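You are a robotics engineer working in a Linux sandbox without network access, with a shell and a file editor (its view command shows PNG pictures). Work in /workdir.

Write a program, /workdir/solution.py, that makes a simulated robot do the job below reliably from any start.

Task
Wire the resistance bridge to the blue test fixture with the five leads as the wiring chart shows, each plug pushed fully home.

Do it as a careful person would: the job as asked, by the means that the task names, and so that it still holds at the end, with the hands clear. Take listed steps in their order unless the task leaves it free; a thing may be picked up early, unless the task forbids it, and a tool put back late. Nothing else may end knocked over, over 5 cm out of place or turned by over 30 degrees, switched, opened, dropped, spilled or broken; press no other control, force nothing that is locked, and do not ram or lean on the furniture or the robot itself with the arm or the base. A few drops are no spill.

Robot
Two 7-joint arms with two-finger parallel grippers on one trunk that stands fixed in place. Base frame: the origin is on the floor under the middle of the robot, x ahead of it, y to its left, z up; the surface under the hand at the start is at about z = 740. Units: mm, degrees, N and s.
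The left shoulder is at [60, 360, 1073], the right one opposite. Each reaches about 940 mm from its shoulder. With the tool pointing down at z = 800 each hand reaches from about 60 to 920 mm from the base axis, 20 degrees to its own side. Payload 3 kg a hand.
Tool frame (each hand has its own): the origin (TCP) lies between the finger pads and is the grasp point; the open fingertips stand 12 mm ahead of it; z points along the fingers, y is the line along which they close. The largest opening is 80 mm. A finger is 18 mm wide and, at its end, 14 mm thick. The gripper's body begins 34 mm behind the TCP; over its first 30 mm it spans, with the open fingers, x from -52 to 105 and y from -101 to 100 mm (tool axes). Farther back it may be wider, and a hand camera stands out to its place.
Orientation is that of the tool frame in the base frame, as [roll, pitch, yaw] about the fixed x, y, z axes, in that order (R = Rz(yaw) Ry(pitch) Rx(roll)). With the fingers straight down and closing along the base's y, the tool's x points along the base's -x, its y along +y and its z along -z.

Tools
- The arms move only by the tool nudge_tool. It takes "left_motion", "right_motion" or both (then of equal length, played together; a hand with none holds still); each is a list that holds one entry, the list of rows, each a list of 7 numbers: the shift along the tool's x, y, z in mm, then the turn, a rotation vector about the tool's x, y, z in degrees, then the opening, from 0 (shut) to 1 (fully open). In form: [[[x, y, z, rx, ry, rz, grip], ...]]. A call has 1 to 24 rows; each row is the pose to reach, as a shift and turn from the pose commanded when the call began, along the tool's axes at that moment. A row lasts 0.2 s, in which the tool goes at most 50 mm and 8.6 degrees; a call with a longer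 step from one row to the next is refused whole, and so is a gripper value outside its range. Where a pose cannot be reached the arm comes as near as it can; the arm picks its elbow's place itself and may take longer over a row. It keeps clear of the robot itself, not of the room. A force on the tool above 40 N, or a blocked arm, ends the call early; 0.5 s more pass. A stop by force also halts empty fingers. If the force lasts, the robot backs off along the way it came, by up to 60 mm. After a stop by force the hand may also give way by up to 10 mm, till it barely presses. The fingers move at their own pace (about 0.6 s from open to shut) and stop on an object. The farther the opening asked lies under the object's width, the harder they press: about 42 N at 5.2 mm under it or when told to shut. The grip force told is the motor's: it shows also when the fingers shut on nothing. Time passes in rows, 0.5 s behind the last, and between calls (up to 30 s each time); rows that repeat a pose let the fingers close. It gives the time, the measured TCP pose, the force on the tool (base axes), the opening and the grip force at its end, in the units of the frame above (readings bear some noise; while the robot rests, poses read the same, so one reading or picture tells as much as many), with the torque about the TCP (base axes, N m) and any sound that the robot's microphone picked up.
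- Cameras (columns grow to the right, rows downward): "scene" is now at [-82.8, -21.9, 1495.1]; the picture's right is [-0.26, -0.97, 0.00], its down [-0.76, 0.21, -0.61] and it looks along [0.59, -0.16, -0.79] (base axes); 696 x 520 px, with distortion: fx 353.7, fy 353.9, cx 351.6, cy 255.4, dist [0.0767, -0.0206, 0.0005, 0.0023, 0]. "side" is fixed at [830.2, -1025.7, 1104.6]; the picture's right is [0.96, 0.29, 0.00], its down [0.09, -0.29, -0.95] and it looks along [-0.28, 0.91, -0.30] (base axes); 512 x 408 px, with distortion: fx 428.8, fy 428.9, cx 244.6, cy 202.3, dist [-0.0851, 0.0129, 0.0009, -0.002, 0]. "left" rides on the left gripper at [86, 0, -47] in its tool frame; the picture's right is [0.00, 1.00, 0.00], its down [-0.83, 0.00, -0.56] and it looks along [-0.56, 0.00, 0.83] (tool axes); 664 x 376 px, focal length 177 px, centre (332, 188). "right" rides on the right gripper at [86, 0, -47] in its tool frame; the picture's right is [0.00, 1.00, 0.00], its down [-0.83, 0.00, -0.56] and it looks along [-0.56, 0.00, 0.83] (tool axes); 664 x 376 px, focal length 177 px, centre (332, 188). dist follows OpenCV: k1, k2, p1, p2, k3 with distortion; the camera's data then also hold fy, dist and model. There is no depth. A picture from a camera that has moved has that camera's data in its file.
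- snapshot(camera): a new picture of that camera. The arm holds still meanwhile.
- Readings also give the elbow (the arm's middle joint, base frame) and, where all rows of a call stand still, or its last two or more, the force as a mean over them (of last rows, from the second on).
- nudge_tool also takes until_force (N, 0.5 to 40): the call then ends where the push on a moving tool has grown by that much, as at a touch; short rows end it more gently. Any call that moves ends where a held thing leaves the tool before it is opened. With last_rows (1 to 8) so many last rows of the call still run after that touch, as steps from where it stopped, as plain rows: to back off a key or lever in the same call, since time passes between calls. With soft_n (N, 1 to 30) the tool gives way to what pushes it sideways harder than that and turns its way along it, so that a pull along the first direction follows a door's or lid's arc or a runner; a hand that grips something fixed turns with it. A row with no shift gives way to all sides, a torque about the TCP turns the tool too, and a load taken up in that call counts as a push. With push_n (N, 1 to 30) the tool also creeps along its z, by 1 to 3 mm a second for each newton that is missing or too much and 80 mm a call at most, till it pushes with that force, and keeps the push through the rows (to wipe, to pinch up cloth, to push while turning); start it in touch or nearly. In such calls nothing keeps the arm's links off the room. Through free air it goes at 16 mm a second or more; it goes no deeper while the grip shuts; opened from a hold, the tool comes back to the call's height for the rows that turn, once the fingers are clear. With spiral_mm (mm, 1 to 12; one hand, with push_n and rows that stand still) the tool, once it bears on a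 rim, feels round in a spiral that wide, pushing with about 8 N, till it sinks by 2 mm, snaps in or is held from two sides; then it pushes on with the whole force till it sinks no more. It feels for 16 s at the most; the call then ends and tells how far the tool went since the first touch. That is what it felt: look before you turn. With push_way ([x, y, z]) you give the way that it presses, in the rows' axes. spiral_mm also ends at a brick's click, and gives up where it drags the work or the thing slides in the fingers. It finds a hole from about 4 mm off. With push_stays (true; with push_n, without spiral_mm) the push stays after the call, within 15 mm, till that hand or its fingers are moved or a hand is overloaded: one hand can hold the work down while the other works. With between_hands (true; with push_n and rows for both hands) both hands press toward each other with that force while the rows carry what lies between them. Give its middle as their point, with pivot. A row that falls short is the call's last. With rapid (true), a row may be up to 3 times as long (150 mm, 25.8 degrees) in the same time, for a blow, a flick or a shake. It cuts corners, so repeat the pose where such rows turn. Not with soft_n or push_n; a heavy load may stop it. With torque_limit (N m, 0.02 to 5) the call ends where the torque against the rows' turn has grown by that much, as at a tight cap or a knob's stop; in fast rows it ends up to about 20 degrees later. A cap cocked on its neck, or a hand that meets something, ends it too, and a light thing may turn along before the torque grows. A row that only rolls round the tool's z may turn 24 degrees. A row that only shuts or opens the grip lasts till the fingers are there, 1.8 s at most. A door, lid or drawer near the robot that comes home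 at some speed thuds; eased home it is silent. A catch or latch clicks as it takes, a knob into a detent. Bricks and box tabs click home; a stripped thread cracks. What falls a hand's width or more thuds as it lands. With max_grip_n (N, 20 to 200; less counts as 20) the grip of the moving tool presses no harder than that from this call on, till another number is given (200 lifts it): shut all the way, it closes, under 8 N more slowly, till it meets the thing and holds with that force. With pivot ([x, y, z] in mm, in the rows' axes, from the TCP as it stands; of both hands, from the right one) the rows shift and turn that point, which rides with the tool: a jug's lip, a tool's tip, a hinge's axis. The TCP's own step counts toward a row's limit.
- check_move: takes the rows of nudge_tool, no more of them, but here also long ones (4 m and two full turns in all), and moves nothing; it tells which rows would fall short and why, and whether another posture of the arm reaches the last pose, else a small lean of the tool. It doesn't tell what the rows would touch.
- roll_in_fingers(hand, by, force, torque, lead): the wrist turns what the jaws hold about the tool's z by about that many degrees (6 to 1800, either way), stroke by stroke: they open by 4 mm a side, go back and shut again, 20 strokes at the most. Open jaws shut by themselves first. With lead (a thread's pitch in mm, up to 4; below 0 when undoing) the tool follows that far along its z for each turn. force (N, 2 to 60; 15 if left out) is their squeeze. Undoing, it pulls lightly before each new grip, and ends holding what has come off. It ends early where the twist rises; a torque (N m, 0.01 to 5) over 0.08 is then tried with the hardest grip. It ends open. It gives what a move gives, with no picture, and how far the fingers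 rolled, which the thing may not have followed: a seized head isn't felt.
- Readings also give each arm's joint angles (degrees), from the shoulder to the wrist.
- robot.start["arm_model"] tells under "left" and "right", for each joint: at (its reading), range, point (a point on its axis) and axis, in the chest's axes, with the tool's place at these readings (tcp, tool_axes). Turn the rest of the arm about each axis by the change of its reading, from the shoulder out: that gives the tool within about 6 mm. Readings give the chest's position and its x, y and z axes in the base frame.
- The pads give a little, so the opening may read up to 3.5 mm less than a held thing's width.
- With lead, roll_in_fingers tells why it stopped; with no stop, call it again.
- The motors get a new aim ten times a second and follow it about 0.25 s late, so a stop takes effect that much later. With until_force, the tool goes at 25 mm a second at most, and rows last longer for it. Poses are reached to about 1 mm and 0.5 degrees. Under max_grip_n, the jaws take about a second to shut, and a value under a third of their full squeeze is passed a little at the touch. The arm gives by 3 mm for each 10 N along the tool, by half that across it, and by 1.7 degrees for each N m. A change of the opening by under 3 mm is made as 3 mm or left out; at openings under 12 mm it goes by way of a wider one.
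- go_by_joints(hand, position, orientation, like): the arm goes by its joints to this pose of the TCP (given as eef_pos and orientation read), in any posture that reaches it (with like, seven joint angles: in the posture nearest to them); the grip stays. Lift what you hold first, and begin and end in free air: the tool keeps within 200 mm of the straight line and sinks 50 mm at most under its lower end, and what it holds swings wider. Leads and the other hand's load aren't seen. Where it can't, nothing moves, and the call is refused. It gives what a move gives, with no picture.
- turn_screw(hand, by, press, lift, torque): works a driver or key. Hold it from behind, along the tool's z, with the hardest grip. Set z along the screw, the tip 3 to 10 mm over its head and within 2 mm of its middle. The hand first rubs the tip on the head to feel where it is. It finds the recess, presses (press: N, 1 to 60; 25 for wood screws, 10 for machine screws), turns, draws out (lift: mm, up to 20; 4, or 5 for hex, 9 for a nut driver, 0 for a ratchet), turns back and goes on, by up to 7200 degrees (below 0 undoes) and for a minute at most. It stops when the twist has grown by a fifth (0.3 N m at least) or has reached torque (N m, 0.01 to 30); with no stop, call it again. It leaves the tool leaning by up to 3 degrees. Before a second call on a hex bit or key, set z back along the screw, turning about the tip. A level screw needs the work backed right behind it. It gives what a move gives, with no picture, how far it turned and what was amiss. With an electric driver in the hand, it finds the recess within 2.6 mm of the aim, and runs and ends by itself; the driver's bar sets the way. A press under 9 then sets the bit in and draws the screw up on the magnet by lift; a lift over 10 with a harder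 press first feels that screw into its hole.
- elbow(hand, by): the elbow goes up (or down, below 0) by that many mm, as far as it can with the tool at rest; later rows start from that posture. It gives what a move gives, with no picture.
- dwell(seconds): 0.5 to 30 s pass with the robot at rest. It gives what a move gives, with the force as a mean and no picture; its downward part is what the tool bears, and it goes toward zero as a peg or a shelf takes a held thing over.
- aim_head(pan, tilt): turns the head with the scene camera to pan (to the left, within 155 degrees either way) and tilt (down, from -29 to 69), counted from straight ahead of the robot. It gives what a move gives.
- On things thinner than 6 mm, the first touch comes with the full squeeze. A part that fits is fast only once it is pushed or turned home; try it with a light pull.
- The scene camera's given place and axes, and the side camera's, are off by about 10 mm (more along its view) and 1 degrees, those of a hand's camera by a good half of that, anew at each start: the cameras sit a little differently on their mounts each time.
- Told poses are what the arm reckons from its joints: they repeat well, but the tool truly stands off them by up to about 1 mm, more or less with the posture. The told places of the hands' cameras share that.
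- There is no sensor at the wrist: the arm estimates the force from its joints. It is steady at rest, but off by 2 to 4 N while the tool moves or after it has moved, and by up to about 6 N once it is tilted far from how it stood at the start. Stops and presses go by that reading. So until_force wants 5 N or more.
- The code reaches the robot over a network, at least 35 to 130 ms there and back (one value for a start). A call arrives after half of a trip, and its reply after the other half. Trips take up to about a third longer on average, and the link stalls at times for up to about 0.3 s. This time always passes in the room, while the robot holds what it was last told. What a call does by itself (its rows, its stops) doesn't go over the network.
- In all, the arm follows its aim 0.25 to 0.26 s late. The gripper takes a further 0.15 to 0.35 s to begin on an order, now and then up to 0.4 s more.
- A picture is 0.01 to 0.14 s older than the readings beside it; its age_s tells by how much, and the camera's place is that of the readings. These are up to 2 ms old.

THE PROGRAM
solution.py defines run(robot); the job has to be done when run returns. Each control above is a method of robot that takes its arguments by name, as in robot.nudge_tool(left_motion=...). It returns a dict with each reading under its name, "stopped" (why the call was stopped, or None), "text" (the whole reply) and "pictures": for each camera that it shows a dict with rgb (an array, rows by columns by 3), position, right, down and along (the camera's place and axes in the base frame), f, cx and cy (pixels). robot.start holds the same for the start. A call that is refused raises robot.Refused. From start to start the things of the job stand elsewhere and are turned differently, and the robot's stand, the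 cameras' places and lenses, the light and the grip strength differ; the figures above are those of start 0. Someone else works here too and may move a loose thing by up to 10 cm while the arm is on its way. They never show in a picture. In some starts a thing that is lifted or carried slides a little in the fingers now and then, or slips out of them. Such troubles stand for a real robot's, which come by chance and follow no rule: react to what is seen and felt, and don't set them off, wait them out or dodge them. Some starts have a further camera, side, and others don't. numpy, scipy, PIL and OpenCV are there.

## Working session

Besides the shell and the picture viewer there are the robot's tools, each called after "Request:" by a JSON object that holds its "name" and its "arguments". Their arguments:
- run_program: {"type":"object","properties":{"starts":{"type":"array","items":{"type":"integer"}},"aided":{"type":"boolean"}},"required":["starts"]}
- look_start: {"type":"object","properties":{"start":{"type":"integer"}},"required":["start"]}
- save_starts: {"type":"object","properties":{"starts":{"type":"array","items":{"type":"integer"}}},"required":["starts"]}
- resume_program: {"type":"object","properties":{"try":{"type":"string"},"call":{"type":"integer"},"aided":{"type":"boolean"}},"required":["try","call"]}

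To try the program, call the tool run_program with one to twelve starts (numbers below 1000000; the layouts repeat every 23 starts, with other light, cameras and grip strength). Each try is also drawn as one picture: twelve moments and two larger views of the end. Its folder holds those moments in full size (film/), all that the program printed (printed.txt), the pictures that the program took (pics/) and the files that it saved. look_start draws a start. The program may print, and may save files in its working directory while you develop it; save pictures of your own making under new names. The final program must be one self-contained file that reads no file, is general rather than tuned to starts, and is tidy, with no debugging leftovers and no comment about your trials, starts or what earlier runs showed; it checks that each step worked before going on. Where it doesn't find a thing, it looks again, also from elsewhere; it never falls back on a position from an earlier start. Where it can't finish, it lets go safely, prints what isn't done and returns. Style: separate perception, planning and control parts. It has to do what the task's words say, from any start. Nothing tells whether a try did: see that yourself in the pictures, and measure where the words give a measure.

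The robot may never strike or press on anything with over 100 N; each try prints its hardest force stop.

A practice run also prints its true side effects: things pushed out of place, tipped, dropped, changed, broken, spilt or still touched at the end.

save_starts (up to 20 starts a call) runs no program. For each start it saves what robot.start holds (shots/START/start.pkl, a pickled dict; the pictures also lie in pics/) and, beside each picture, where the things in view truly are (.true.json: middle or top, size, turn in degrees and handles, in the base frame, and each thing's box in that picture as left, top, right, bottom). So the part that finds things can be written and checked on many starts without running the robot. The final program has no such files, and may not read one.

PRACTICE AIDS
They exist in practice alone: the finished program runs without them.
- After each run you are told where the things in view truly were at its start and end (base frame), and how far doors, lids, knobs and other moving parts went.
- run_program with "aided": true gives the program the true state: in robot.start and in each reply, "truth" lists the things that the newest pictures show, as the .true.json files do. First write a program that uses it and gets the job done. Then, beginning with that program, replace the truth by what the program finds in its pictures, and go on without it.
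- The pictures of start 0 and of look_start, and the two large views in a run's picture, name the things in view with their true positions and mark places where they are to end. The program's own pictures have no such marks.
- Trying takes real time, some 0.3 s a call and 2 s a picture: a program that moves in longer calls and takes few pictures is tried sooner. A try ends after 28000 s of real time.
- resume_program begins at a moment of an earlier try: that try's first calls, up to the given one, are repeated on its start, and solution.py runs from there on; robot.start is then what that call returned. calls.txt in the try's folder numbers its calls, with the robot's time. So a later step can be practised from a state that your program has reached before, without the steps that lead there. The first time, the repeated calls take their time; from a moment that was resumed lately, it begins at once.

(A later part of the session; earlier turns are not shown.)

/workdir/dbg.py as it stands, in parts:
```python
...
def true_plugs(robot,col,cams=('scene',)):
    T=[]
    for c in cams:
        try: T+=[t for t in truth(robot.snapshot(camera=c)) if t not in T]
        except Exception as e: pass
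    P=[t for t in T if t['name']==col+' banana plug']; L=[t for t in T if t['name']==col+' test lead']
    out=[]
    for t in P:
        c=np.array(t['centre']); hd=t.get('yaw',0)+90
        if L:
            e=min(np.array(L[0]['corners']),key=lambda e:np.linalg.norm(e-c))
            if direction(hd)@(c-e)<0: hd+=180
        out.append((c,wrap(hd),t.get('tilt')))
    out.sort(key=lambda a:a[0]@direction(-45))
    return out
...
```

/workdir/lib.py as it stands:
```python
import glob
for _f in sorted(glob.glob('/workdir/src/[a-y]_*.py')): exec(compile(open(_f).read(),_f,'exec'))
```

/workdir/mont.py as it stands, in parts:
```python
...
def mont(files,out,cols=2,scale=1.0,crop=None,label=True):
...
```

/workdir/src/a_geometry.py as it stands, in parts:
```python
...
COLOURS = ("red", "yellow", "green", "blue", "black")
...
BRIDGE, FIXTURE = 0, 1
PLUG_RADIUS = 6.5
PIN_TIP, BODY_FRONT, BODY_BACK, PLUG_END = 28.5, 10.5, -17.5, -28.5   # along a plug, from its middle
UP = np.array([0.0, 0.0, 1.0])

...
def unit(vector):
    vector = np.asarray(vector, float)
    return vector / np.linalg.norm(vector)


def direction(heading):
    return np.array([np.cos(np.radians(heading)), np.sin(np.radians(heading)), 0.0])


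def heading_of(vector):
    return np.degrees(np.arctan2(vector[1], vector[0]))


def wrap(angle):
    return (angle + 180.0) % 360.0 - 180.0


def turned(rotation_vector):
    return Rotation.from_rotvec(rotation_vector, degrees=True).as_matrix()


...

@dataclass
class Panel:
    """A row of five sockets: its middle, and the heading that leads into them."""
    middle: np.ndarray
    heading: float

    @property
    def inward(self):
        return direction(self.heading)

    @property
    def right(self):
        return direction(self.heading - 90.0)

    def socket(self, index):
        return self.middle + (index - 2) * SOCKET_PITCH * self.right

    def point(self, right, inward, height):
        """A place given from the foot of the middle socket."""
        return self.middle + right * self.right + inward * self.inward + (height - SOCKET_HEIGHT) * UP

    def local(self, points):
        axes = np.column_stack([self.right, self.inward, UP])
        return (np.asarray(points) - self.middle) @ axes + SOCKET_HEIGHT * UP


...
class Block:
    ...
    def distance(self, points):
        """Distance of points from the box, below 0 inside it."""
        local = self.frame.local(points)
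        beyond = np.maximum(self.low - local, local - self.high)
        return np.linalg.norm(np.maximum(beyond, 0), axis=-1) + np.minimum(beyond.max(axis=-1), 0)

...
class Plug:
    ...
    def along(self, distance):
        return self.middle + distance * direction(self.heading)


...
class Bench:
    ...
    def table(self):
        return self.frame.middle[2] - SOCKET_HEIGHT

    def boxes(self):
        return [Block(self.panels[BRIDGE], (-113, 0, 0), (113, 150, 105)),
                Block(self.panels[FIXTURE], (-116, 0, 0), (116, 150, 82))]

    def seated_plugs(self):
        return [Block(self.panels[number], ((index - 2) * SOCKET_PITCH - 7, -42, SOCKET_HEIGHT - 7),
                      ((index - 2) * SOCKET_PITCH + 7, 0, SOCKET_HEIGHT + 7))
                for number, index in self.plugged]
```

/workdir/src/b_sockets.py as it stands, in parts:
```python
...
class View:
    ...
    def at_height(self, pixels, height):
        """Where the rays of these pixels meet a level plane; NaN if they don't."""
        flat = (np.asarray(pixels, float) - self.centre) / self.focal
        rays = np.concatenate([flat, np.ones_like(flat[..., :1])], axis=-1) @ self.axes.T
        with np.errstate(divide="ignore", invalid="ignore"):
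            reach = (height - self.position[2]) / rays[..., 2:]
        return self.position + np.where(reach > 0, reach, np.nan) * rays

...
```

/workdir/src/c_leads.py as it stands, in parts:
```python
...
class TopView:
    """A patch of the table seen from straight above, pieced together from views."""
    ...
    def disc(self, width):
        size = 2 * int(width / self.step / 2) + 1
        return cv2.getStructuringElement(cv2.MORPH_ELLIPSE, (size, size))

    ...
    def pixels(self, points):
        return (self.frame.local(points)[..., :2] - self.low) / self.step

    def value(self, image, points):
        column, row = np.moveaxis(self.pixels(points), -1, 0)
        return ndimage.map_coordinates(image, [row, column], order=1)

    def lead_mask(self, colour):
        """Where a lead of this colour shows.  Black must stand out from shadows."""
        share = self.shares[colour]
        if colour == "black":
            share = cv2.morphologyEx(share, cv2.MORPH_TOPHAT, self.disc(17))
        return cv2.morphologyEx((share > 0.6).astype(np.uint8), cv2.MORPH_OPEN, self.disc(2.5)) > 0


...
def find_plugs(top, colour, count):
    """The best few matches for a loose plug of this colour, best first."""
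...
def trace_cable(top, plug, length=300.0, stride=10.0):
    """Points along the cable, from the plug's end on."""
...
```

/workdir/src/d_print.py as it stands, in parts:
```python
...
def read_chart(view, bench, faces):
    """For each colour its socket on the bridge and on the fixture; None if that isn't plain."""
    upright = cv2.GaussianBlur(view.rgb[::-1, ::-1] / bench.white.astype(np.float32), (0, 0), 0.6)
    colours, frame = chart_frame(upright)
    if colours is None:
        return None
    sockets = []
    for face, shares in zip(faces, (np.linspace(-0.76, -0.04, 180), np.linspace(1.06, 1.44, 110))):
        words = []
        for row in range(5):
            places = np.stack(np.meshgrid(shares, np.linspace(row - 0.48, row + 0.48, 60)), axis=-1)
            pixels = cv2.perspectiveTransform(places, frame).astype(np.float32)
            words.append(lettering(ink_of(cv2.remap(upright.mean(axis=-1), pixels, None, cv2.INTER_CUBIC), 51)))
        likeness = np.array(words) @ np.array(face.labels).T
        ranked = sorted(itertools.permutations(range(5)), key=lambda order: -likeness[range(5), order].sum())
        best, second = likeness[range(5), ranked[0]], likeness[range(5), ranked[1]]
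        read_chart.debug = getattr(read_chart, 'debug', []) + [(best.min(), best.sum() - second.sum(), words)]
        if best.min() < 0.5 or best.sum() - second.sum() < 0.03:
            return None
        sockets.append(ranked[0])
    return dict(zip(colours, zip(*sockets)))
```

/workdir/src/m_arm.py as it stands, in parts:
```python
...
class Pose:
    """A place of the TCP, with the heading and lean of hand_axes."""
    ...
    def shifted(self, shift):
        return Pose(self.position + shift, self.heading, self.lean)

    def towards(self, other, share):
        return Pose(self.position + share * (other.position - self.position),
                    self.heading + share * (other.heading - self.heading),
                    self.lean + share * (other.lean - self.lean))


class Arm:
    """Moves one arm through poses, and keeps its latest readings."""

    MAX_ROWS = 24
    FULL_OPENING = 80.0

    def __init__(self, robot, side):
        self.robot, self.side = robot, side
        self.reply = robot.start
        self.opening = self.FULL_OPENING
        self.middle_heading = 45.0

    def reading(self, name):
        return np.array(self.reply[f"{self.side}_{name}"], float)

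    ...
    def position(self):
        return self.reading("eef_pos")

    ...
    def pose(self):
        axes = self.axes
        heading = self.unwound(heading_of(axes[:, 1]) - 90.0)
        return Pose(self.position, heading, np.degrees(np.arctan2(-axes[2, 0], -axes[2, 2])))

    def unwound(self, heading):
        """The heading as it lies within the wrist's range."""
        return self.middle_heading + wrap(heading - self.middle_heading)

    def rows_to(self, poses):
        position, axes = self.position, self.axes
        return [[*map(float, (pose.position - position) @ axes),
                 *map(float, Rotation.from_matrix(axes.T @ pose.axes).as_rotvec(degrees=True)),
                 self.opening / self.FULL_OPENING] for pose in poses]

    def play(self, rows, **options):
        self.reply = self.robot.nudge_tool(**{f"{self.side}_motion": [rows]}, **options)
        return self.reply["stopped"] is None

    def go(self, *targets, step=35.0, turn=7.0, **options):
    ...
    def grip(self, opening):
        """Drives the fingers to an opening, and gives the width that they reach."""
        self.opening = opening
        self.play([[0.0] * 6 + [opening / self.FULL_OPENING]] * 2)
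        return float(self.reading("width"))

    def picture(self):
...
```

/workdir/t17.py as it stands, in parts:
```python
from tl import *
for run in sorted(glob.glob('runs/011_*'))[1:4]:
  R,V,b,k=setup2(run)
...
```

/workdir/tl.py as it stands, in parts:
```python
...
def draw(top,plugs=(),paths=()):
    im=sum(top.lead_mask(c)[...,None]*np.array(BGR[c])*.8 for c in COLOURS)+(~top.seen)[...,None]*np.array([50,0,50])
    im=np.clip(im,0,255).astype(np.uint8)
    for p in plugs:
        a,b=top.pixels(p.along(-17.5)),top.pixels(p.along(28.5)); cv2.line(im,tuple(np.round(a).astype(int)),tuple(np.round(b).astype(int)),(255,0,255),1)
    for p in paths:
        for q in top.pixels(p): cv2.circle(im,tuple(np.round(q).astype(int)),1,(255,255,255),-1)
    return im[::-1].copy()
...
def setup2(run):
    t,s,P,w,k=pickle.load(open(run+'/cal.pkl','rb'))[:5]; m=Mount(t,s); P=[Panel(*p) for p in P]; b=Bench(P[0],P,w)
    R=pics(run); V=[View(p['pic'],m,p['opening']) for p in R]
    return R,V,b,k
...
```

```bash
cd /workdir && python3 - <<'EOF'
import re
s=open('src/d_print.py').read()
s=re.sub(r"        read_chart.debug = .*\n","",s)
s=s.replace("best.min() < 0.5 or best.sum() - second.sum() < 0.03","best.min() < 0.7 or best.sum() - second.sum() < 0.1")
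open('src/d_print.py','w').write(s)
s=open('src/m_arm.py').read()
a=s.index('@dataclass\nclass Pose'); b=s.index('class Arm:')
pose=s[a:b]; s=s[:a]+s[b:]
s=s.replace('''        self.middle_heading = 45.0
''','''        self.snapped = False
''')
a=s.index('    def unwound'); b=s.index('    def rows_to'); s=s[:a]+s[b:]
s=s.replace("heading = self.unwound(heading_of(axes[:, 1]) - 90.0)","heading = unwound(heading_of(axes[:, 1]) - 90.0)")
s=s.replace('''        return self.reply["stopped"] is None
''','''        self.snapped |= "snap" in str(self.reply.get("heard"))
        return self.reply["stopped"] is None

    def nudge(self, shift, rows=2, **options):
        """Shifts the commanded pose, which under load is not the measured one."""
        row = [*map(float, shift @ self.axes), 0.0, 0.0, 0.0, self.opening / self.FULL_OPENING]
        return self.play([row] * rows, **options)
''')
s=s.replace('''        """Drives the fingers to an opening, and gives the width that they reach."""
        self.opening = opening
        self.play([[0.0] * 6 + [opening / self.FULL_OPENING]] * 2)
        return float(self.reading("width"))
''','''        self.opening = opening
        self.nudge(np.zeros(3))
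''')
s=s.replace('''    @property
    def axes(self):''','''    @property
    def width(self):
        return float(self.reading("width"))

    @property
    def force(self):
        return self.reading("ft_force")

    @property
    def axes(self):''')
open('src/m_arm.py','w').write(s)
s=open('src/a_geometry.py').read()
s=s.replace('@dataclass\nclass Panel:',pose+'@dataclass\nclass Panel:')
s=s.replace('''def turned(rotation_vector):''','''def unwound(heading):
    """A heading as it lies within the range of the wrist."""
    return WRIST_MIDDLE + wrap(heading - WRIST_MIDDLE)


def turned(rotation_vector):''')
s=s.replace("UP = np.array","WRIST_MIDDLE = 55.0\nUP = np.array")
s=s.replace('''    def towards(self, other, share):''','''    def at_height(self, height):
        return self.shifted((height - self.position[2]) * UP)

    def towards(self, other, share):''')
open('src/a_geometry.py','w').write(s)
s=open('src/c_leads.py').read()
s+='''

def cable_end(top, other):
    """Follows a cable from its other plug to where it is last seen, and gives the way back from there."""
    path = trace_cable(top, other, 480.0)
    shown = top.value(cv2.dilate(top.lead_mask(other.colour).astype(np.float32), top.disc(5)), path) > 0.5
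    runs = np.nonzero(np.convolve(shown, np.ones(3), "valid") == 3)[0]
    return path[:runs[-1] + 3][::-1] if len(runs) else None


def lead_clutter(top, colour):
    """Where leads of other colours lie: 1 for a cable and 4 for a plug."""
    bright = {name: top.lead_mask(name).astype(np.uint8) for name in COLOURS[:4]}
    masks = dict(bright, black=(top.lead_mask("black") & (cv2.dilate(sum(bright.values()), top.disc(7)) == 0)))
    masks = [mask.astype(np.uint8) for name, mask in masks.items() if name != colour]
    return np.max([mask + 3 * cv2.morphologyEx(mask, cv2.MORPH_OPEN, top.disc(9)) for mask in masks],
                  axis=0).astype(np.float32)
'''
open('src/c_leads.py','w').write(s)
EOF
cat > src/h_plan.py <<'EOF'

# =============================================================================
# Planning: room and reach
# =============================================================================

SHOULDER = np.array([60.0, -360.0, 1073.0])
ARM_SPAN, WRIST_OFFSET, HAND_LENGTH = 708.0, 88.0, 210.0
TRAVEL_HEIGHT = 122.0
RELEASE_OPENING = 24.0
FINGER_THICKNESS = 14.0
HOME_DEPTH = 16.5

# The parts of the hand, each an outline in the tool's (x, z) with a half width along y.
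HAND_PARTS = (
    ([(-32, -100), (-32, -64), (-26, -34), (26, -34), (32, -64), (32, -100)], 101),
    ([(-25, -44), (-52, -44), (-52, -82)], 16),
    ([(25, -88), (69, -58), (86, -47), (106, -64), (87, -80)], 22),
    ([(-52, -190), (-52, -90), (52, -90), (52, -190)], 52),
)
HAND_POINTS = np.array([(x, y, z) for outline, half in HAND_PARTS for a, b in zip(outline, outline[1:])
                        for x, z in np.linspace(a, b, int(np.hypot(*np.subtract(a, b)) / 10) + 2)
                        for y in np.linspace(-half, half, half // 6 + 2)])


def finger_points(opening):
    return np.array([(x, side * (opening / 2 + share * (FINGER_THICKNESS + 0.45 * (12 - z))), z)
                     for x in (-9, 9) for z in (12, 0, -12, -24) for side in (-1, 1) for share in (0, 0.5, 1)])


def touch_height(lean):
    """The TCP's height over the table when the fingertips touch it."""
    return 12.0 * np.cos(np.radians(lean)) + 9.0 * abs(np.sin(np.radians(lean)))


def spare_reach(pose):
    """How much further the arm could stretch in this pose."""
    z = pose.axes[:, 2]
    span = pose.position - HAND_LENGTH * z - SHOULDER
    return ARM_SPAN - np.hypot(np.linalg.norm(np.cross(span, z)) - WRIST_OFFSET, span @ z)


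def has_room(bench, pose, opening, margin=4.0):
    """Whether the hand can come down to this pose without meeting a box, a seated plug or the table."""
    if min(spare_reach(pose), spare_reach(pose.shifted(40 * UP)) + 5) < margin - 4:
        return False
    body = pose.position + HAND_POINTS @ pose.axes.T
    if body[:, 2].min() < bench.table + 11:
        return False
    points = np.concatenate([body, pose.position + finger_points(opening) @ pose.axes.T])
    points = points[points[:, 2] < bench.table + 110 + margin]
    return (all(box.distance(points).min() > margin for box in bench.boxes())
            and all(plug.distance(points).min() > margin - 3 for plug in bench.seated_plugs()))


def within_reach(pose):
    """The pose, drawn towards the shoulder as far as the arm needs."""
    while spare_reach(pose) < 0:
        pose = pose.shifted(5.0 * unit((SHOULDER - pose.position) * [1, 1, 0]))
    return pose


# =============================================================================
# Planning: what to do with a lead
# =============================================================================

INSERT, SHIFT, RAKE = "insert", "shift", "rake"
INSERT_LEANS = {BRIDGE: (26.0,), FIXTURE: (26.0, 17.0, 9.0)}
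LANDING_AREA = ((-165.0, -225.0), (440.0, -100.0))


@dataclass
class Action:
    """Fingers come down at a pose.  They then insert the plug, or shift or rake the lead to the end pose."""
    kind: str
    pose: Pose
    opening: float
    cost: float
    behind: float = 0.0
    end: Pose = None


class Planner:
    """Finds the best next action for one end of a lead.

    A plug that can't be taken as its socket needs is first brought into the open: the lead is
    lifted there by any part that the fingers can get at, or raked there with the fingertips.
    """

    def __init__(self, bench, top, colour, box, failures):
        self.bench, self.top, self.box, self.failures = bench, top, box, failures
        self.clutter = lead_clutter(top, colour)

    def on_table(self, place, heading, lean):
        return Pose(np.array([*place[:2], self.bench.table + touch_height(lean)]), unwound(heading), lean)

    def crowding(self, places, headings, along, half_width):
        """The area of other leads in rectangles at these places, in units of a finger on a cable."""
        ahead, aside = (grid.ravel() for grid in np.meshgrid(np.arange(along[0], along[1] + 0.1, 2.0),
                                                             np.arange(-half_width, half_width + 0.1, 2.0)))
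        angles = np.radians(np.atleast_1d(headings))[:, None]
        offsets = np.stack([ahead * np.cos(angles) - aside * np.sin(angles),
                            ahead * np.sin(angles) + aside * np.cos(angles), 0 * angles * ahead], axis=-1)
        return self.top.value(self.clutter, np.reshape(places, (-1, 1, 3)) + offsets).sum(axis=1) * 4.0 / 90.0

    def grasp(self, kind, place, heading, skew, lean, thickness, play, cost, behind):
        """A grasp whose fingers turn the lead by the skew as they shut."""
        opening = (thickness + 17 * abs(np.sin(np.radians(skew)))) / np.cos(np.radians(skew)) + 2 * play
        pose = self.on_table(place, heading + skew, lean)
        cost += abs(skew) / 30 + (skew / 30) ** 2 + self.awkwardness(pose)
        cost += 2.0 * self.crowding(pose.position, pose.heading, (-10, 12), opening / 2 + FINGER_THICKNESS + 1)[0]
        return Action(kind, pose, max(opening, 16.0), cost, behind)

    def awkwardness(self, pose):
        """The cost of a wrist near its stop, and of trying again what has failed."""
        repeats = sum(np.linalg.norm(pose.position - old.position) < 15 and abs(pose.heading - old.heading) < 8
                      and abs(pose.lean - old.lean) < 5 for old in self.failures)
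        return 1.5 * repeats + max(0.0, abs(pose.heading - WRIST_MIDDLE) - 140) / 30

    def cheapest(self, actions, limit):
        for action in sorted(actions, key=lambda action: action.cost):
            if action.cost < limit and has_room(self.bench, action.pose, action.opening):
                yield action

    def insertion(self, plug, limit):
        """The best grasp from which the plug can go straight into its socket."""
        return next(self.cheapest([
            self.grasp(INSERT, plug.along(-behind), plug.heading, skew, lean, 2 * PLUG_RADIUS, play,
                       abs(behind - 10) / 10 + (26 - lean) / 60 + (6 - play) / 8, behind)
            for behind in (10, 7, 13) for skew in range(-30, 31, 10) for lean in INSERT_LEANS[self.box]
            for play in (6, 3.5)], limit), None)

    @staticmethod
    def stations(plug, cable):
        """Places along the lead: place, heading towards its end, distance behind the plug, thickness."""
        if plug:
            for behind in (-5, 2, 10):
                yield plug.along(-behind), plug.heading, behind, 2 * PLUG_RADIUS
        for k in range(1, len(cable) - 1, 2):
            yield cable[k], heading_of(cable[k - 1] - cable[k + 1]), 10 * k - PLUG_END, 4.0

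    def shift(self, plug, cable, limit):
        """The best way to lift the lead's end and lay it down in the open."""
        actions = [self.grasp(SHIFT, place, heading + flip, skew, lean, thickness, 4.5,
                              2.0 + abs(lean) / 60 + max(behind - 10, 0) / 40 + (thickness < 5), behind)
                   for place, heading, behind, thickness in self.stations(plug, cable)
                   for flip in (0, 180) for skew in range(-45, 46, 15)
                   for lean in ((-38, -25, -12, 0, 12, 26) if thickness > 5 else (-25, 0, 20))]
        for action in itertools.islice(self.cheapest(actions, limit), 6):
            action.end, cost = self.landing(action, cable)
            if action.end and action.cost + cost < limit:
                action.cost += cost
                return action
        return None

    def landing(self, action, cable):
        """Where to set down a held lead so that its plug can then be taken, and at what cost."""
        grip, stub = action.pose, min(action.behind, 140.0)
        anchor = cable[min(int(action.behind / 10) + 20, len(cable) - 1)]
        flip = 180.0 * (direction(grip.heading) @ (grip.position - anchor) < 0)
        grid = np.array(list(itertools.product(*(np.arange(a, b + 1, 8.0) for a, b in zip(*LANDING_AREA)),
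                                               (-20.0, 0.0, 20.0))))
        plugs = self.bench.frame.point(grid[:, :1], grid[:, 1:2], PLUG_RADIUS)
        headings = heading_of((plugs - anchor).T) + grid[:, 2]
        grips = plugs - stub * np.column_stack([np.cos(np.radians(headings)), np.sin(np.radians(headings)),
                                                np.zeros(len(grid))])
        stretch = np.linalg.norm(grips - anchor, axis=1) - np.linalg.norm(grip.position - anchor)
        costs = ((stretch / 50) ** 2 + np.linalg.norm(grips - grip.position, axis=1) / 150 + abs(grid[:, 2]) / 50)
        near = np.argsort(costs)[:700]
        costs[near] += (0.5 * self.crowding(plugs[near], headings[near], (-24, 28), 12)
                        + 0.8 * self.crowding(plugs[near], headings[near], (-24, 6), 30))
        for k in near[np.argsort(costs[near])][:250]:
            end = self.on_table(grips[k], headings[k] + flip, grip.lean)
            later = self.on_table(plugs[k] - 10 * direction(headings[k]), headings[k], INSERT_LEANS[BRIDGE][0])
            if (abs(end.heading - grip.heading) < 100 and has_room(self.bench, end, RELEASE_OPENING)
                    and has_room(self.bench, later, RELEASE_OPENING, margin=12.0)):
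                return end, costs[k]
        return None, np.inf

    def rake(self, plug, cable, limit):
        """The best stroke that draws the lead away from the boxes."""
        frame, actions = self.bench.frame, []
        for place, heading, behind, thickness in self.stations(plug, cable):
            for slant, (flip, lean) in itertools.product((-30, -15, 0, 15, 30), ((0, 26), (180, -43))):
                way = direction(frame.heading + 180 + slant)
                across = abs(way @ direction(heading + 90))
                length = (frame.local(place)[1] + 135) / np.cos(np.radians(slant))
                if across < 0.7 or length < 35:
                    continue
                gap = 4 + thickness * (0.6 + abs(lean) / 80) + 22 * np.sqrt(1 - across ** 2) / across
                pose = self.on_table(place - gap * way, frame.heading + slant + flip, lean)
                cost = (4.0 + abs(behind - 10) / 50 + abs(slant) / 60 + self.awkwardness(pose)
                        + 2.0 * self.crowding(pose.position, heading_of(way), (-8, 4), 22)[0]
                        + 0.4 * self.crowding(pose.position, heading_of(way), (0, gap + length), 22)[0])
                actions.append(Action(RAKE, pose, 16.0, cost, behind, pose.shifted((gap + length) * way)))
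        return next((action for action in self.cheapest(actions, limit) if all(
            has_room(self.bench, action.pose.towards(action.end, share), action.opening)
            for share in (0.25, 0.5, 1.0))), None)

    def best(self, plug, cable, limit):
        """The cheapest action of any kind.  The plug is None if only its cable shows."""
        action = self.insertion(plug, limit) if plug else None
        for search in (self.shift, self.rake):
            action = search(plug, cable, action.cost if action else limit) or action
        return action


def working_order(wiring):
    """(colour, box, socket) from the inner sockets outwards, so no cable hangs before a free socket."""
    ends = [(colour, box, sockets[box]) for colour, sockets in wiring.items() for box in (BRIDGE, FIXTURE)]
    return sorted(ends, key=lambda end: (end[1], -end[2] if end[1] == BRIDGE else end[2]))
EOF
cat > t18.py <<'EOF'
from tl import *
ims=[]
for run in sorted(glob.glob('runs/011_*')):
  R,V,b,k=setup2(run); t0=time.time()
  top=TopView(V[k+2:k+6],b,(-230,-290),(560,90),1.25); T=[t for r in R for t in r['truth']]
  s=run[-2:]; allp=[]; paths=[]; acts=[]
  for c in COLOURS:
    P=find_plugs(top,c,3); s+=' | '+c[:3]+' '+' '.join('%.2f'%p.score for p in P)
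    P=sorted([p for p in P[:2] if p.score>.5],key=lambda p:p.middle@b.frame.right)
    for box,p in enumerate(P):
        t=min([t for t in T if t['name']==c+' banana plug'],key=lambda t:np.linalg.norm(t['centre']-p.middle))
        d=p.middle-t['centre']; e=np.array([d@direction(p.heading),d@direction(p.heading+90),(p.heading-t['yaw'])%180-90])
        if (np.abs(e)>(3,2,3)).any(): s+=f'{e}'
        pl=Planner(b,top,c,box,[]); a=pl.insertion(p,1.5)
        if not a:
            cab=trace_cable(top,p); paths.append(cab); a=pl.best(p,cab,12)
            print('    ',c,box,b.frame.local(p.middle)[:2],a and (a.kind,'%.1f beh %d hd %d lean %d op %d'%(a.cost,a.behind,a.pose.heading,a.pose.lean,a.opening),a.end and (b.frame.local(a.end.position)[:2],int(a.end.heading))))
            if a: acts.append(a)
    allp+=P
  print(s,'%.1f'%(time.time()-t0))
  im=draw(top,allp,paths)[::-1].copy()
  for a in acts:
    for p,col in((a.pose,(255,255,0)),(a.end,(0,128,255))):
      if p:
        for sg in(1,-1): cv2.line(im,*[tuple(np.round(top.pixels(p.position+sg*w*p.axes[:,1])).astype(int)) for w in(a.opening/2,a.opening/2+14)],col,3)
  im=im[::-1].copy(); cv2.putText(im,run[-2:],(4,14),0,.5,(0,255,255),1); ims.append(im)
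mont(ims,'v/a.png',3,1.0)
EOF
python3 t18.py
```

```text
     red 0 [-154.2 -193.2] ('insert', '2.2 beh 10 hd 138 lean 26 op 20', None)
     red 1 [ 361.5 -164.6] ('insert', '1.6 beh 10 hd -42 lean 26 op 25', None)
     yellow 0 [-137.8 -157.9] ('insert', '2.3 beh 10 hd 140 lean 26 op 20', None)
     yellow 1 [ 369.7 -100. ] ('insert', '2.8 beh 13 hd -21 lean 26 op 25', None)
     green 0 [-93.6 -24. ] ('rake', '8.2 beh 198 hd 45 lean 26 op 16', (array([ 103.5, -135. ]), 45))
     blue 0 [ -78.4 -226.9] ('insert', '2.0 beh 10 hd 134 lean 26 op 25', None)
     blue 1 [ 435.1 -246.5] ('insert', '2.2 beh 10 hd -48 lean 26 op 25', None)
     black 0 [ -45.2 -123.2] ('insert', '2.3 beh 10 hd 122 lean 26 op 25', None)
23 | red 0.89 0.86 0.31[ 3.5 -0.2  0.8] | yel 0.90 0.82 0.30 | gre 0.90 0.88 0.39[ 2.9 -2.3  0. ] | blu 0.89 0.88 0.38 | bla 0.94 0.86 0.67[ 3.2 -1.   0.4] 2.7
     red 0 [-104.4 -167.8] ('insert', '3.1 beh 10 hd 132 lean 26 op 20', None)
     red 1 [ 409.8 -196.9] ('insert', '2.4 beh 10 hd -48 lean 26 op 25', None)
     yellow 0 [-163.3 -105.8] ('insert', '2.2 beh 10 hd 126 lean 26 op 28', None)
     yellow 1 [353.1 -90.3] ('rake', '5.4 beh 38 hd 59 lean 26 op 16', (array([ 326.4, -135. ]), 59))
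     green 0 [-88.3 -76.2] ('rake', '6.9 beh 58 hd 29 lean 26 op 16', (array([ -46.8, -135. ]), 29))
     green 1 [425.6 -45.1] ('rake', '6.5 beh 2 hd 224 lean -43 op 16', (array([ 423.6, -135. ]), 224))
     blue 0 [-114.7 -204.7] ('insert', '2.4 beh 10 hd 131 lean 26 op 25', None)
     blue 1 [ 398.6 -246.5] ('insert', '2.4 beh 10 hd -51 lean 26 op 25', None)
     black 0 [-111.8 -135.8] ('insert', '1.7 beh 13 hd 138 lean 26 op 20', None)
24 | red 0.88 0.88 0.31[ 2.3 -2.1 -0.8] | yel 0.87 0.86 0.33 | gre 0.90 0.89 0.34 | blu 0.86 0.86 0.44[ 1.9 -2.8 -2.2] | bla 0.88 0.67 0.59[ 3.1 -0.6 -3. ] 3.6
     red 0 [-150.  -167.2] ('insert', '1.6 beh 10 hd 134 lean 26 op 25', None)
     red 1 [ 367.  -174.5] ('insert', '1.8 beh 10 hd -46 lean 26 op 25', None)
     yellow 0 [-137.9  -86.5] ('rake', '6.0 beh -5 hd 15 lean 26 op 16', (array([-170.9, -135. ]), 15))
     green 0 [-104.   -35.1] ('shift', '9.8 beh 2 hd 1 lean 26 op 44', (array([ -27.6, -199.5]), 2))
     green 1 [411.  -26.3] ('rake', '5.0 beh 2 hd 60 lean 26 op 16', (array([ 438.1, -135. ]), 60))
     blue 0 [-115.9 -235.2] ('insert', '2.3 beh 10 hd 138 lean 26 op 25', None)
     blue 1 [ 399.  -219.5] ('insert', '2.4 beh 10 hd -44 lean 26 op 25', None)
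25 | red 0.89 0.88 0.31 | yel 0.90 0.88 0.33 | gre 0.90 0.89 0.35 | blu 0.90 0.88 0.38 | bla 0.91 0.81 0.63 2.9
     red 0 [ -40.4 -189. ] ('insert', '2.2 beh 10 hd 140 lean 26 op 25', None)
     red 1 [ 472.  -150.9] ('insert', '1.9 beh 10 hd -41 lean 26 op 25', None)
     yellow 0 [-163.6 -116. ] ('insert', '1.9 beh 10 hd 137 lean 26 op 25', None)
     yellow 1 [352.  -98.3] ('rake', '5.2 beh 38 hd 60 lean 26 op 16', (array([ 322.9, -135. ]), 60))
     green 0 [-154.1  -45.5] ('shift', '4.3 beh 10 hd -47 lean 12 op 22', (array([-123.9, -156.8]), -19))
     green 1 [362.  -66.4] ('rake', '7.2 beh 78 hd 225 lean -43 op 16', (array([ 283.6, -135. ]), 225))
     blue 0 [-122.  -241.6] ('insert', '2.7 beh 10 hd 140 lean 26 op 25', None)
     blue 1 [ 391.1 -208.5] ('insert', '2.8 beh 10 hd -42 lean 26 op 25', None)
     black 0 [-47.1 -36.7] None
     black 1 [467.6 -33.5] ('rake', '6.4 beh 58 hd -119 lean -43 op 16', (array([ 435.4, -135. ]), -119))
26 | red 0.90 0.88 0.33 | yel 0.89 0.87 0.31 | gre 0.89 0.87 0.37 | blu 0.90 0.86 0.36[1.9 2.4 1.4] | bla 0.91 0.79 0.61 3.7
     red 0 [ -71.2 -189.6] ('insert', '2.3 beh 10 hd 138 lean 26 op 25', None)
     yellow 0 [-173.  -109.1] ('insert', '2.2 beh 10 hd 137 lean 26 op 25', None)
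     yellow 1 [333.9 -41.1] ('rake', '6.3 beh 78 hd 44 lean 26 op 16', (array([ 263.4, -135. ]), 44))
     green 0 [-84.1 -39.9] ('rake', '5.7 beh 38 hd 44 lean 26 op 16', (array([ -45.9, -135. ]), 44))
     green 1 [426.7 -99.2] ('insert', '1.7 beh 10 hd -48 lean 17 op 25', None)
     blue 0 [ -85.  -240.4] ('insert', '2.5 beh 10 hd 138 lean 26 op 25', None)
     blue 1 [ 428.2 -220.8] ('insert', '2.0 beh 10 hd -44 lean 26 op 25', None)
     black 1 [ 348.1 -147.7] ('insert', '1.6 beh 10 hd -47 lean 26 op 20', None)
28 | red 0.89 0.89 0.33 | yel 0.88 0.87 0.31 | gre 0.90 0.89 0.32 | blu 0.89 0.87 0.36[-0.5  2.6  1.4][ 1.1 -2.2 -1. ] | bla 0.87 0.78 0.58[ 1.  -0.4 -3.6] 2.7
     red 0 [-131.2 -172.8] ('insert', '2.7 beh 10 hd 135 lean 26 op 25', None)
     red 1 [ 383.4 -172.8] ('shift', '5.2 beh 58 hd -41 lean 0 op 16', (array([ 361.1, -137.6]), -36))
     yellow 0 [-130.9  -96.4] ('shift', '4.2 beh 2 hd 148 lean 0 op 22', (array([-107. , -128.6]), 147))
     yellow 1 [ 371.3 -149.9] ('shift', '5.1 beh 38 hd 129 lean 0 op 16', (array([ 301.5, -128.4]), 122))
     green 0 [-149.2  -43.9] ('shift', '4.9 beh 2 hd 132 lean -12 op 22', (array([-163.1, -136.4]), 152))
     green 1 [366.1 -66. ] ('rake', '5.4 beh 10 hd 45 lean 26 op 16', (array([ 356.1, -135. ]), 45))
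     blue 0 [-124.7 -245.5] ('insert', '2.8 beh 10 hd 141 lean 26 op 25', None)
     blue 1 [ 388. -204.] ('insert', '3.2 beh 13 hd -40 lean 26 op 20', None)
29 | red 0.89 0.89 0.41 | yel 0.90 0.88 0.32 | gre 0.89 0.88 0.33 | blu 0.90 0.88 0.38 | bla 0.93 0.91 0.60 2.8
     red 1 [ 354.5 -185.7] ('insert', '2.0 beh 10 hd -48 lean 26 op 25', None)
     yellow 0 [-161.6 -127.5] ('insert', '1.5 beh 10 hd 138 lean 26 op 25', None)
     yellow 1 [ 352.8 -110. ] ('shift', '8.1 beh 38 hd 170 lean -25 op 23', (array([ 276.8, -140.3]), 128))
     green 0 [-153.9  -53.6] ('rake', '5.6 beh -5 hd 195 lean -43 op 16', (array([-206.1, -135. ]), 195))
     green 1 [357.9 -77.2] ('shift', '7.7 beh 10 hd 94 lean 26 op 33', (array([ 305.1, -151.7]), 127))
     blue 0 [-119.4 -232.1] ('insert', '2.4 beh 10 hd 138 lean 26 op 25', None)
     blue 1 [ 395.4 -221. ] ('insert', '2.3 beh 10 hd -44 lean 26 op 25', None)
     black 0 [-27.2 -10. ] ('rake', '8.6 beh 138 hd 45 lean 26 op 16', (array([ 100.6, -135. ]), 45))
32 | red 0.90 0.88 0.32[3.9 1.9 1.4] | yel 0.90 0.87 0.42[4.3 1.8 1. ] | gre 0.90 0.89 0.36[4.3 1.2 0.2] | blu 0.89 0.89 0.35[3.1 3.2 2. ] | bla 0.79 0.76 0.61 3.0
     red 0 [-134.8 -171.5] ('insert', '2.4 beh 10 hd 134 lean 26 op 20', None)
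     red 1 [ 379.8 -181.1] ('insert', '1.8 beh 10 hd -46 lean 26 op 25', None)
     yellow 0 [-129.8  -97.1] ('insert', '5.2 beh 7 hd 104 lean 26 op 31', None)
     yellow 1 [385.7 -96.7] ('rake', '4.4 beh 10 hd 44 lean 26 op 16', (array([ 375.7, -135. ]), 44))
     green 0 [-88.1 -29.6] None
     green 1 [423.   21.7] None
     blue 0 [-138.9 -211.5] ('insert', '2.5 beh 10 hd 134 lean 26 op 25', None)
     blue 1 [ 375.8 -226.2] ('insert', '2.3 beh 10 hd -47 lean 26 op 25', None)
36 | red 0.88 0.88 0.34[ 1.3 -2.2 -0.4] | yel 0.89 0.87 0.32 | gre 0.89 0.78 0.37 | blu 0.88 0.88 0.36 | bla 0.94 0.76 0.71 3.3
     red 0 [-139.8 -188.2] ('insert', '2.1 beh 10 hd 132 lean 26 op 25', None)
     red 1 [ 372.5 -235.4] ('insert', '2.1 beh 10 hd -50 lean 26 op 25', None)
     yellow 1 [ 354.1 -119.8] ('insert', '4.1 beh 10 hd -47 lean 26 op 25', None)
     green 0 [-158.7  -62.7] ('shift', '3.6 beh 2 hd 137 lean 0 op 22', (array([-139.2, -144.2]), 157))
     green 1 [357.  -39.1] ('rake', '6.8 beh 78 hd 45 lean 26 op 16', (array([ 279., -135.]), 45))
     blue 0 [ -44.3 -257.5] ('insert', '2.5 beh 10 hd 160 lean 26 op 25', None)
     blue 1 [ 456.5 -174.6] ('insert', '1.9 beh 10 hd -44 lean 26 op 25', None)
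37 | red 0.85 0.84 0.38 | yel 0.87 0.86 0.31 | gre 0.89 0.86 0.31[ 3.1 -0.7 -0.8] | blu 0.89 0.67 0.32[ 3.8 -0.8 -4.6] | bla 0.96 0.82 0.72[ 3.2 -0.7  2.8] 2.7
     red 0 [-110.2 -191.9] ('insert', '2.3 beh 10 hd 132 lean 26 op 25', None)
     red 1 [ 404.4 -212.3] ('insert', '2.8 beh 10 hd -48 lean 26 op 25', None)
     yellow 0 [-166.7 -119.2] ('shift', '4.7 beh 58 hd 143 lean 0 op 16', (array([-109.7, -174. ]), 153))
     yellow 1 [349.5 -91. ] ('insert', '3.6 beh 10 hd -22 lean 26 op 32', None)
     green 0 [-161.7   44.5] ('shift', '7.1 beh -5 hd -55 lean 12 op 22', (array([ -37.7, -181.9]), 36))
     green 1 [349.9 -31.6] ('rake', '7.0 beh 58 hd 224 lean -43 op 16', (array([ 291.7, -135. ]), 224))
     blue 0 [ -38.9 -229.6] ('insert', '2.0 beh 10 hd 120 lean 26 op 25', None)
     blue 1 [ 451.4 -156.2] ('insert', '2.2 beh 10 hd -48 lean 26 op 25', None)
40 | red 0.88 0.87 0.36 | yel 0.88 0.88 0.35[ 3.8 -0.8 -0.4] | gre 0.89 0.78 0.37[ 4.6 -2.3 -2.2] | blu 0.88 0.88 0.34 | bla 0.66 0.64 0.58[ 57.8 -70.4  85.4][ 4.8  2.3 -6. ] 2.8
     red 0 [-119.3 -177.5] ('insert', '2.3 beh 10 hd 135 lean 26 op 20', None)
     red 1 [ 395.5 -178.2] ('insert', '3.0 beh 7 hd -35 lean 26 op 28', None)
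     yellow 0 [-53.  -94.2] ('rake', '5.2 beh 38 hd 45 lean 26 op 16', (array([ -16.4, -135. ]), 45))
     yellow 1 [450.6  13.6] ('rake', '11.4 beh 318 hd 45 lean 26 op 16', (array([ 141.6, -135. ]), 45))
     green 0 [-166.2  -80.4] ('shift', '4.8 beh -5 hd -42 lean 0 op 22', (array([-169.9, -103.8]), -58))
     green 1 [348.7 -62.5] ('rake', '5.2 beh 58 hd 45 lean 26 op 16', (array([ 290.4, -135. ]), 45))
     blue 0 [-156.9 -212.2] ('insert', '2.1 beh 10 hd 136 lean 26 op 25', None)
     blue 1 [ 358.6 -208.2] ('insert', '2.5 beh 10 hd -46 lean 26 op 25', None)
43 | red 0.90 0.89 0.41 | yel 0.90 0.84 0.37 | gre 0.89 0.88 0.35[3.9 0.2 0.6] | blu 0.90 0.90 0.35[3.7 1.3 1.4] | bla 0.81 0.63 0.63 3.0
     red 0 [-165.4 -188.7] ('shift', '5.0 beh 78 hd -42 lean 0 op 16', (array([ -87.1, -147. ]), -51))
     red 1 [ 351.  -178.2] ('insert', '5.2 beh 10 hd -45 lean 26 op 20', None)
     yellow 0 [-147.9  -96.2] ('insert', '4.5 beh 10 hd 104 lean 26 op 36', None)
     yellow 1 [ 368.3 -111. ] ('shift', '6.9 beh 2 hd 103 lean 0 op 33', (array([ 401.1, -184.4]), 116))
     green 0 [-73.5 -31.5] None
     green 1 [440.5 -51.5] ('rake', '6.0 beh 38 hd 225 lean -43 op 16', (array([ 402., -135.]), 225))
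     blue 0 [-163.6 -218.5] ('shift', '5.2 beh 58 hd -37 lean 0 op 16', (array([-108.3, -151.3]), -58))
     blue 1 [ 352.4 -212.9] ('insert', '3.1 beh 10 hd -45 lean 26 op 25', None)
45 | red 0.89 0.87 0.32[4.3 3.3 1.2][-0.6 -2.5 -1.2] | yel 0.90 0.87 0.32[4.3 1.5 0. ][-1.3 -2.3 -0.4] | gre 0.90 0.88 0.37 | blu 0.90 0.88 0.31[4.4 4.1 0.8][-1.7 -3.3 -1.6] | bla 0.84 0.83 0.62[ 3.3 -1.7 -2.8] 3.6
```

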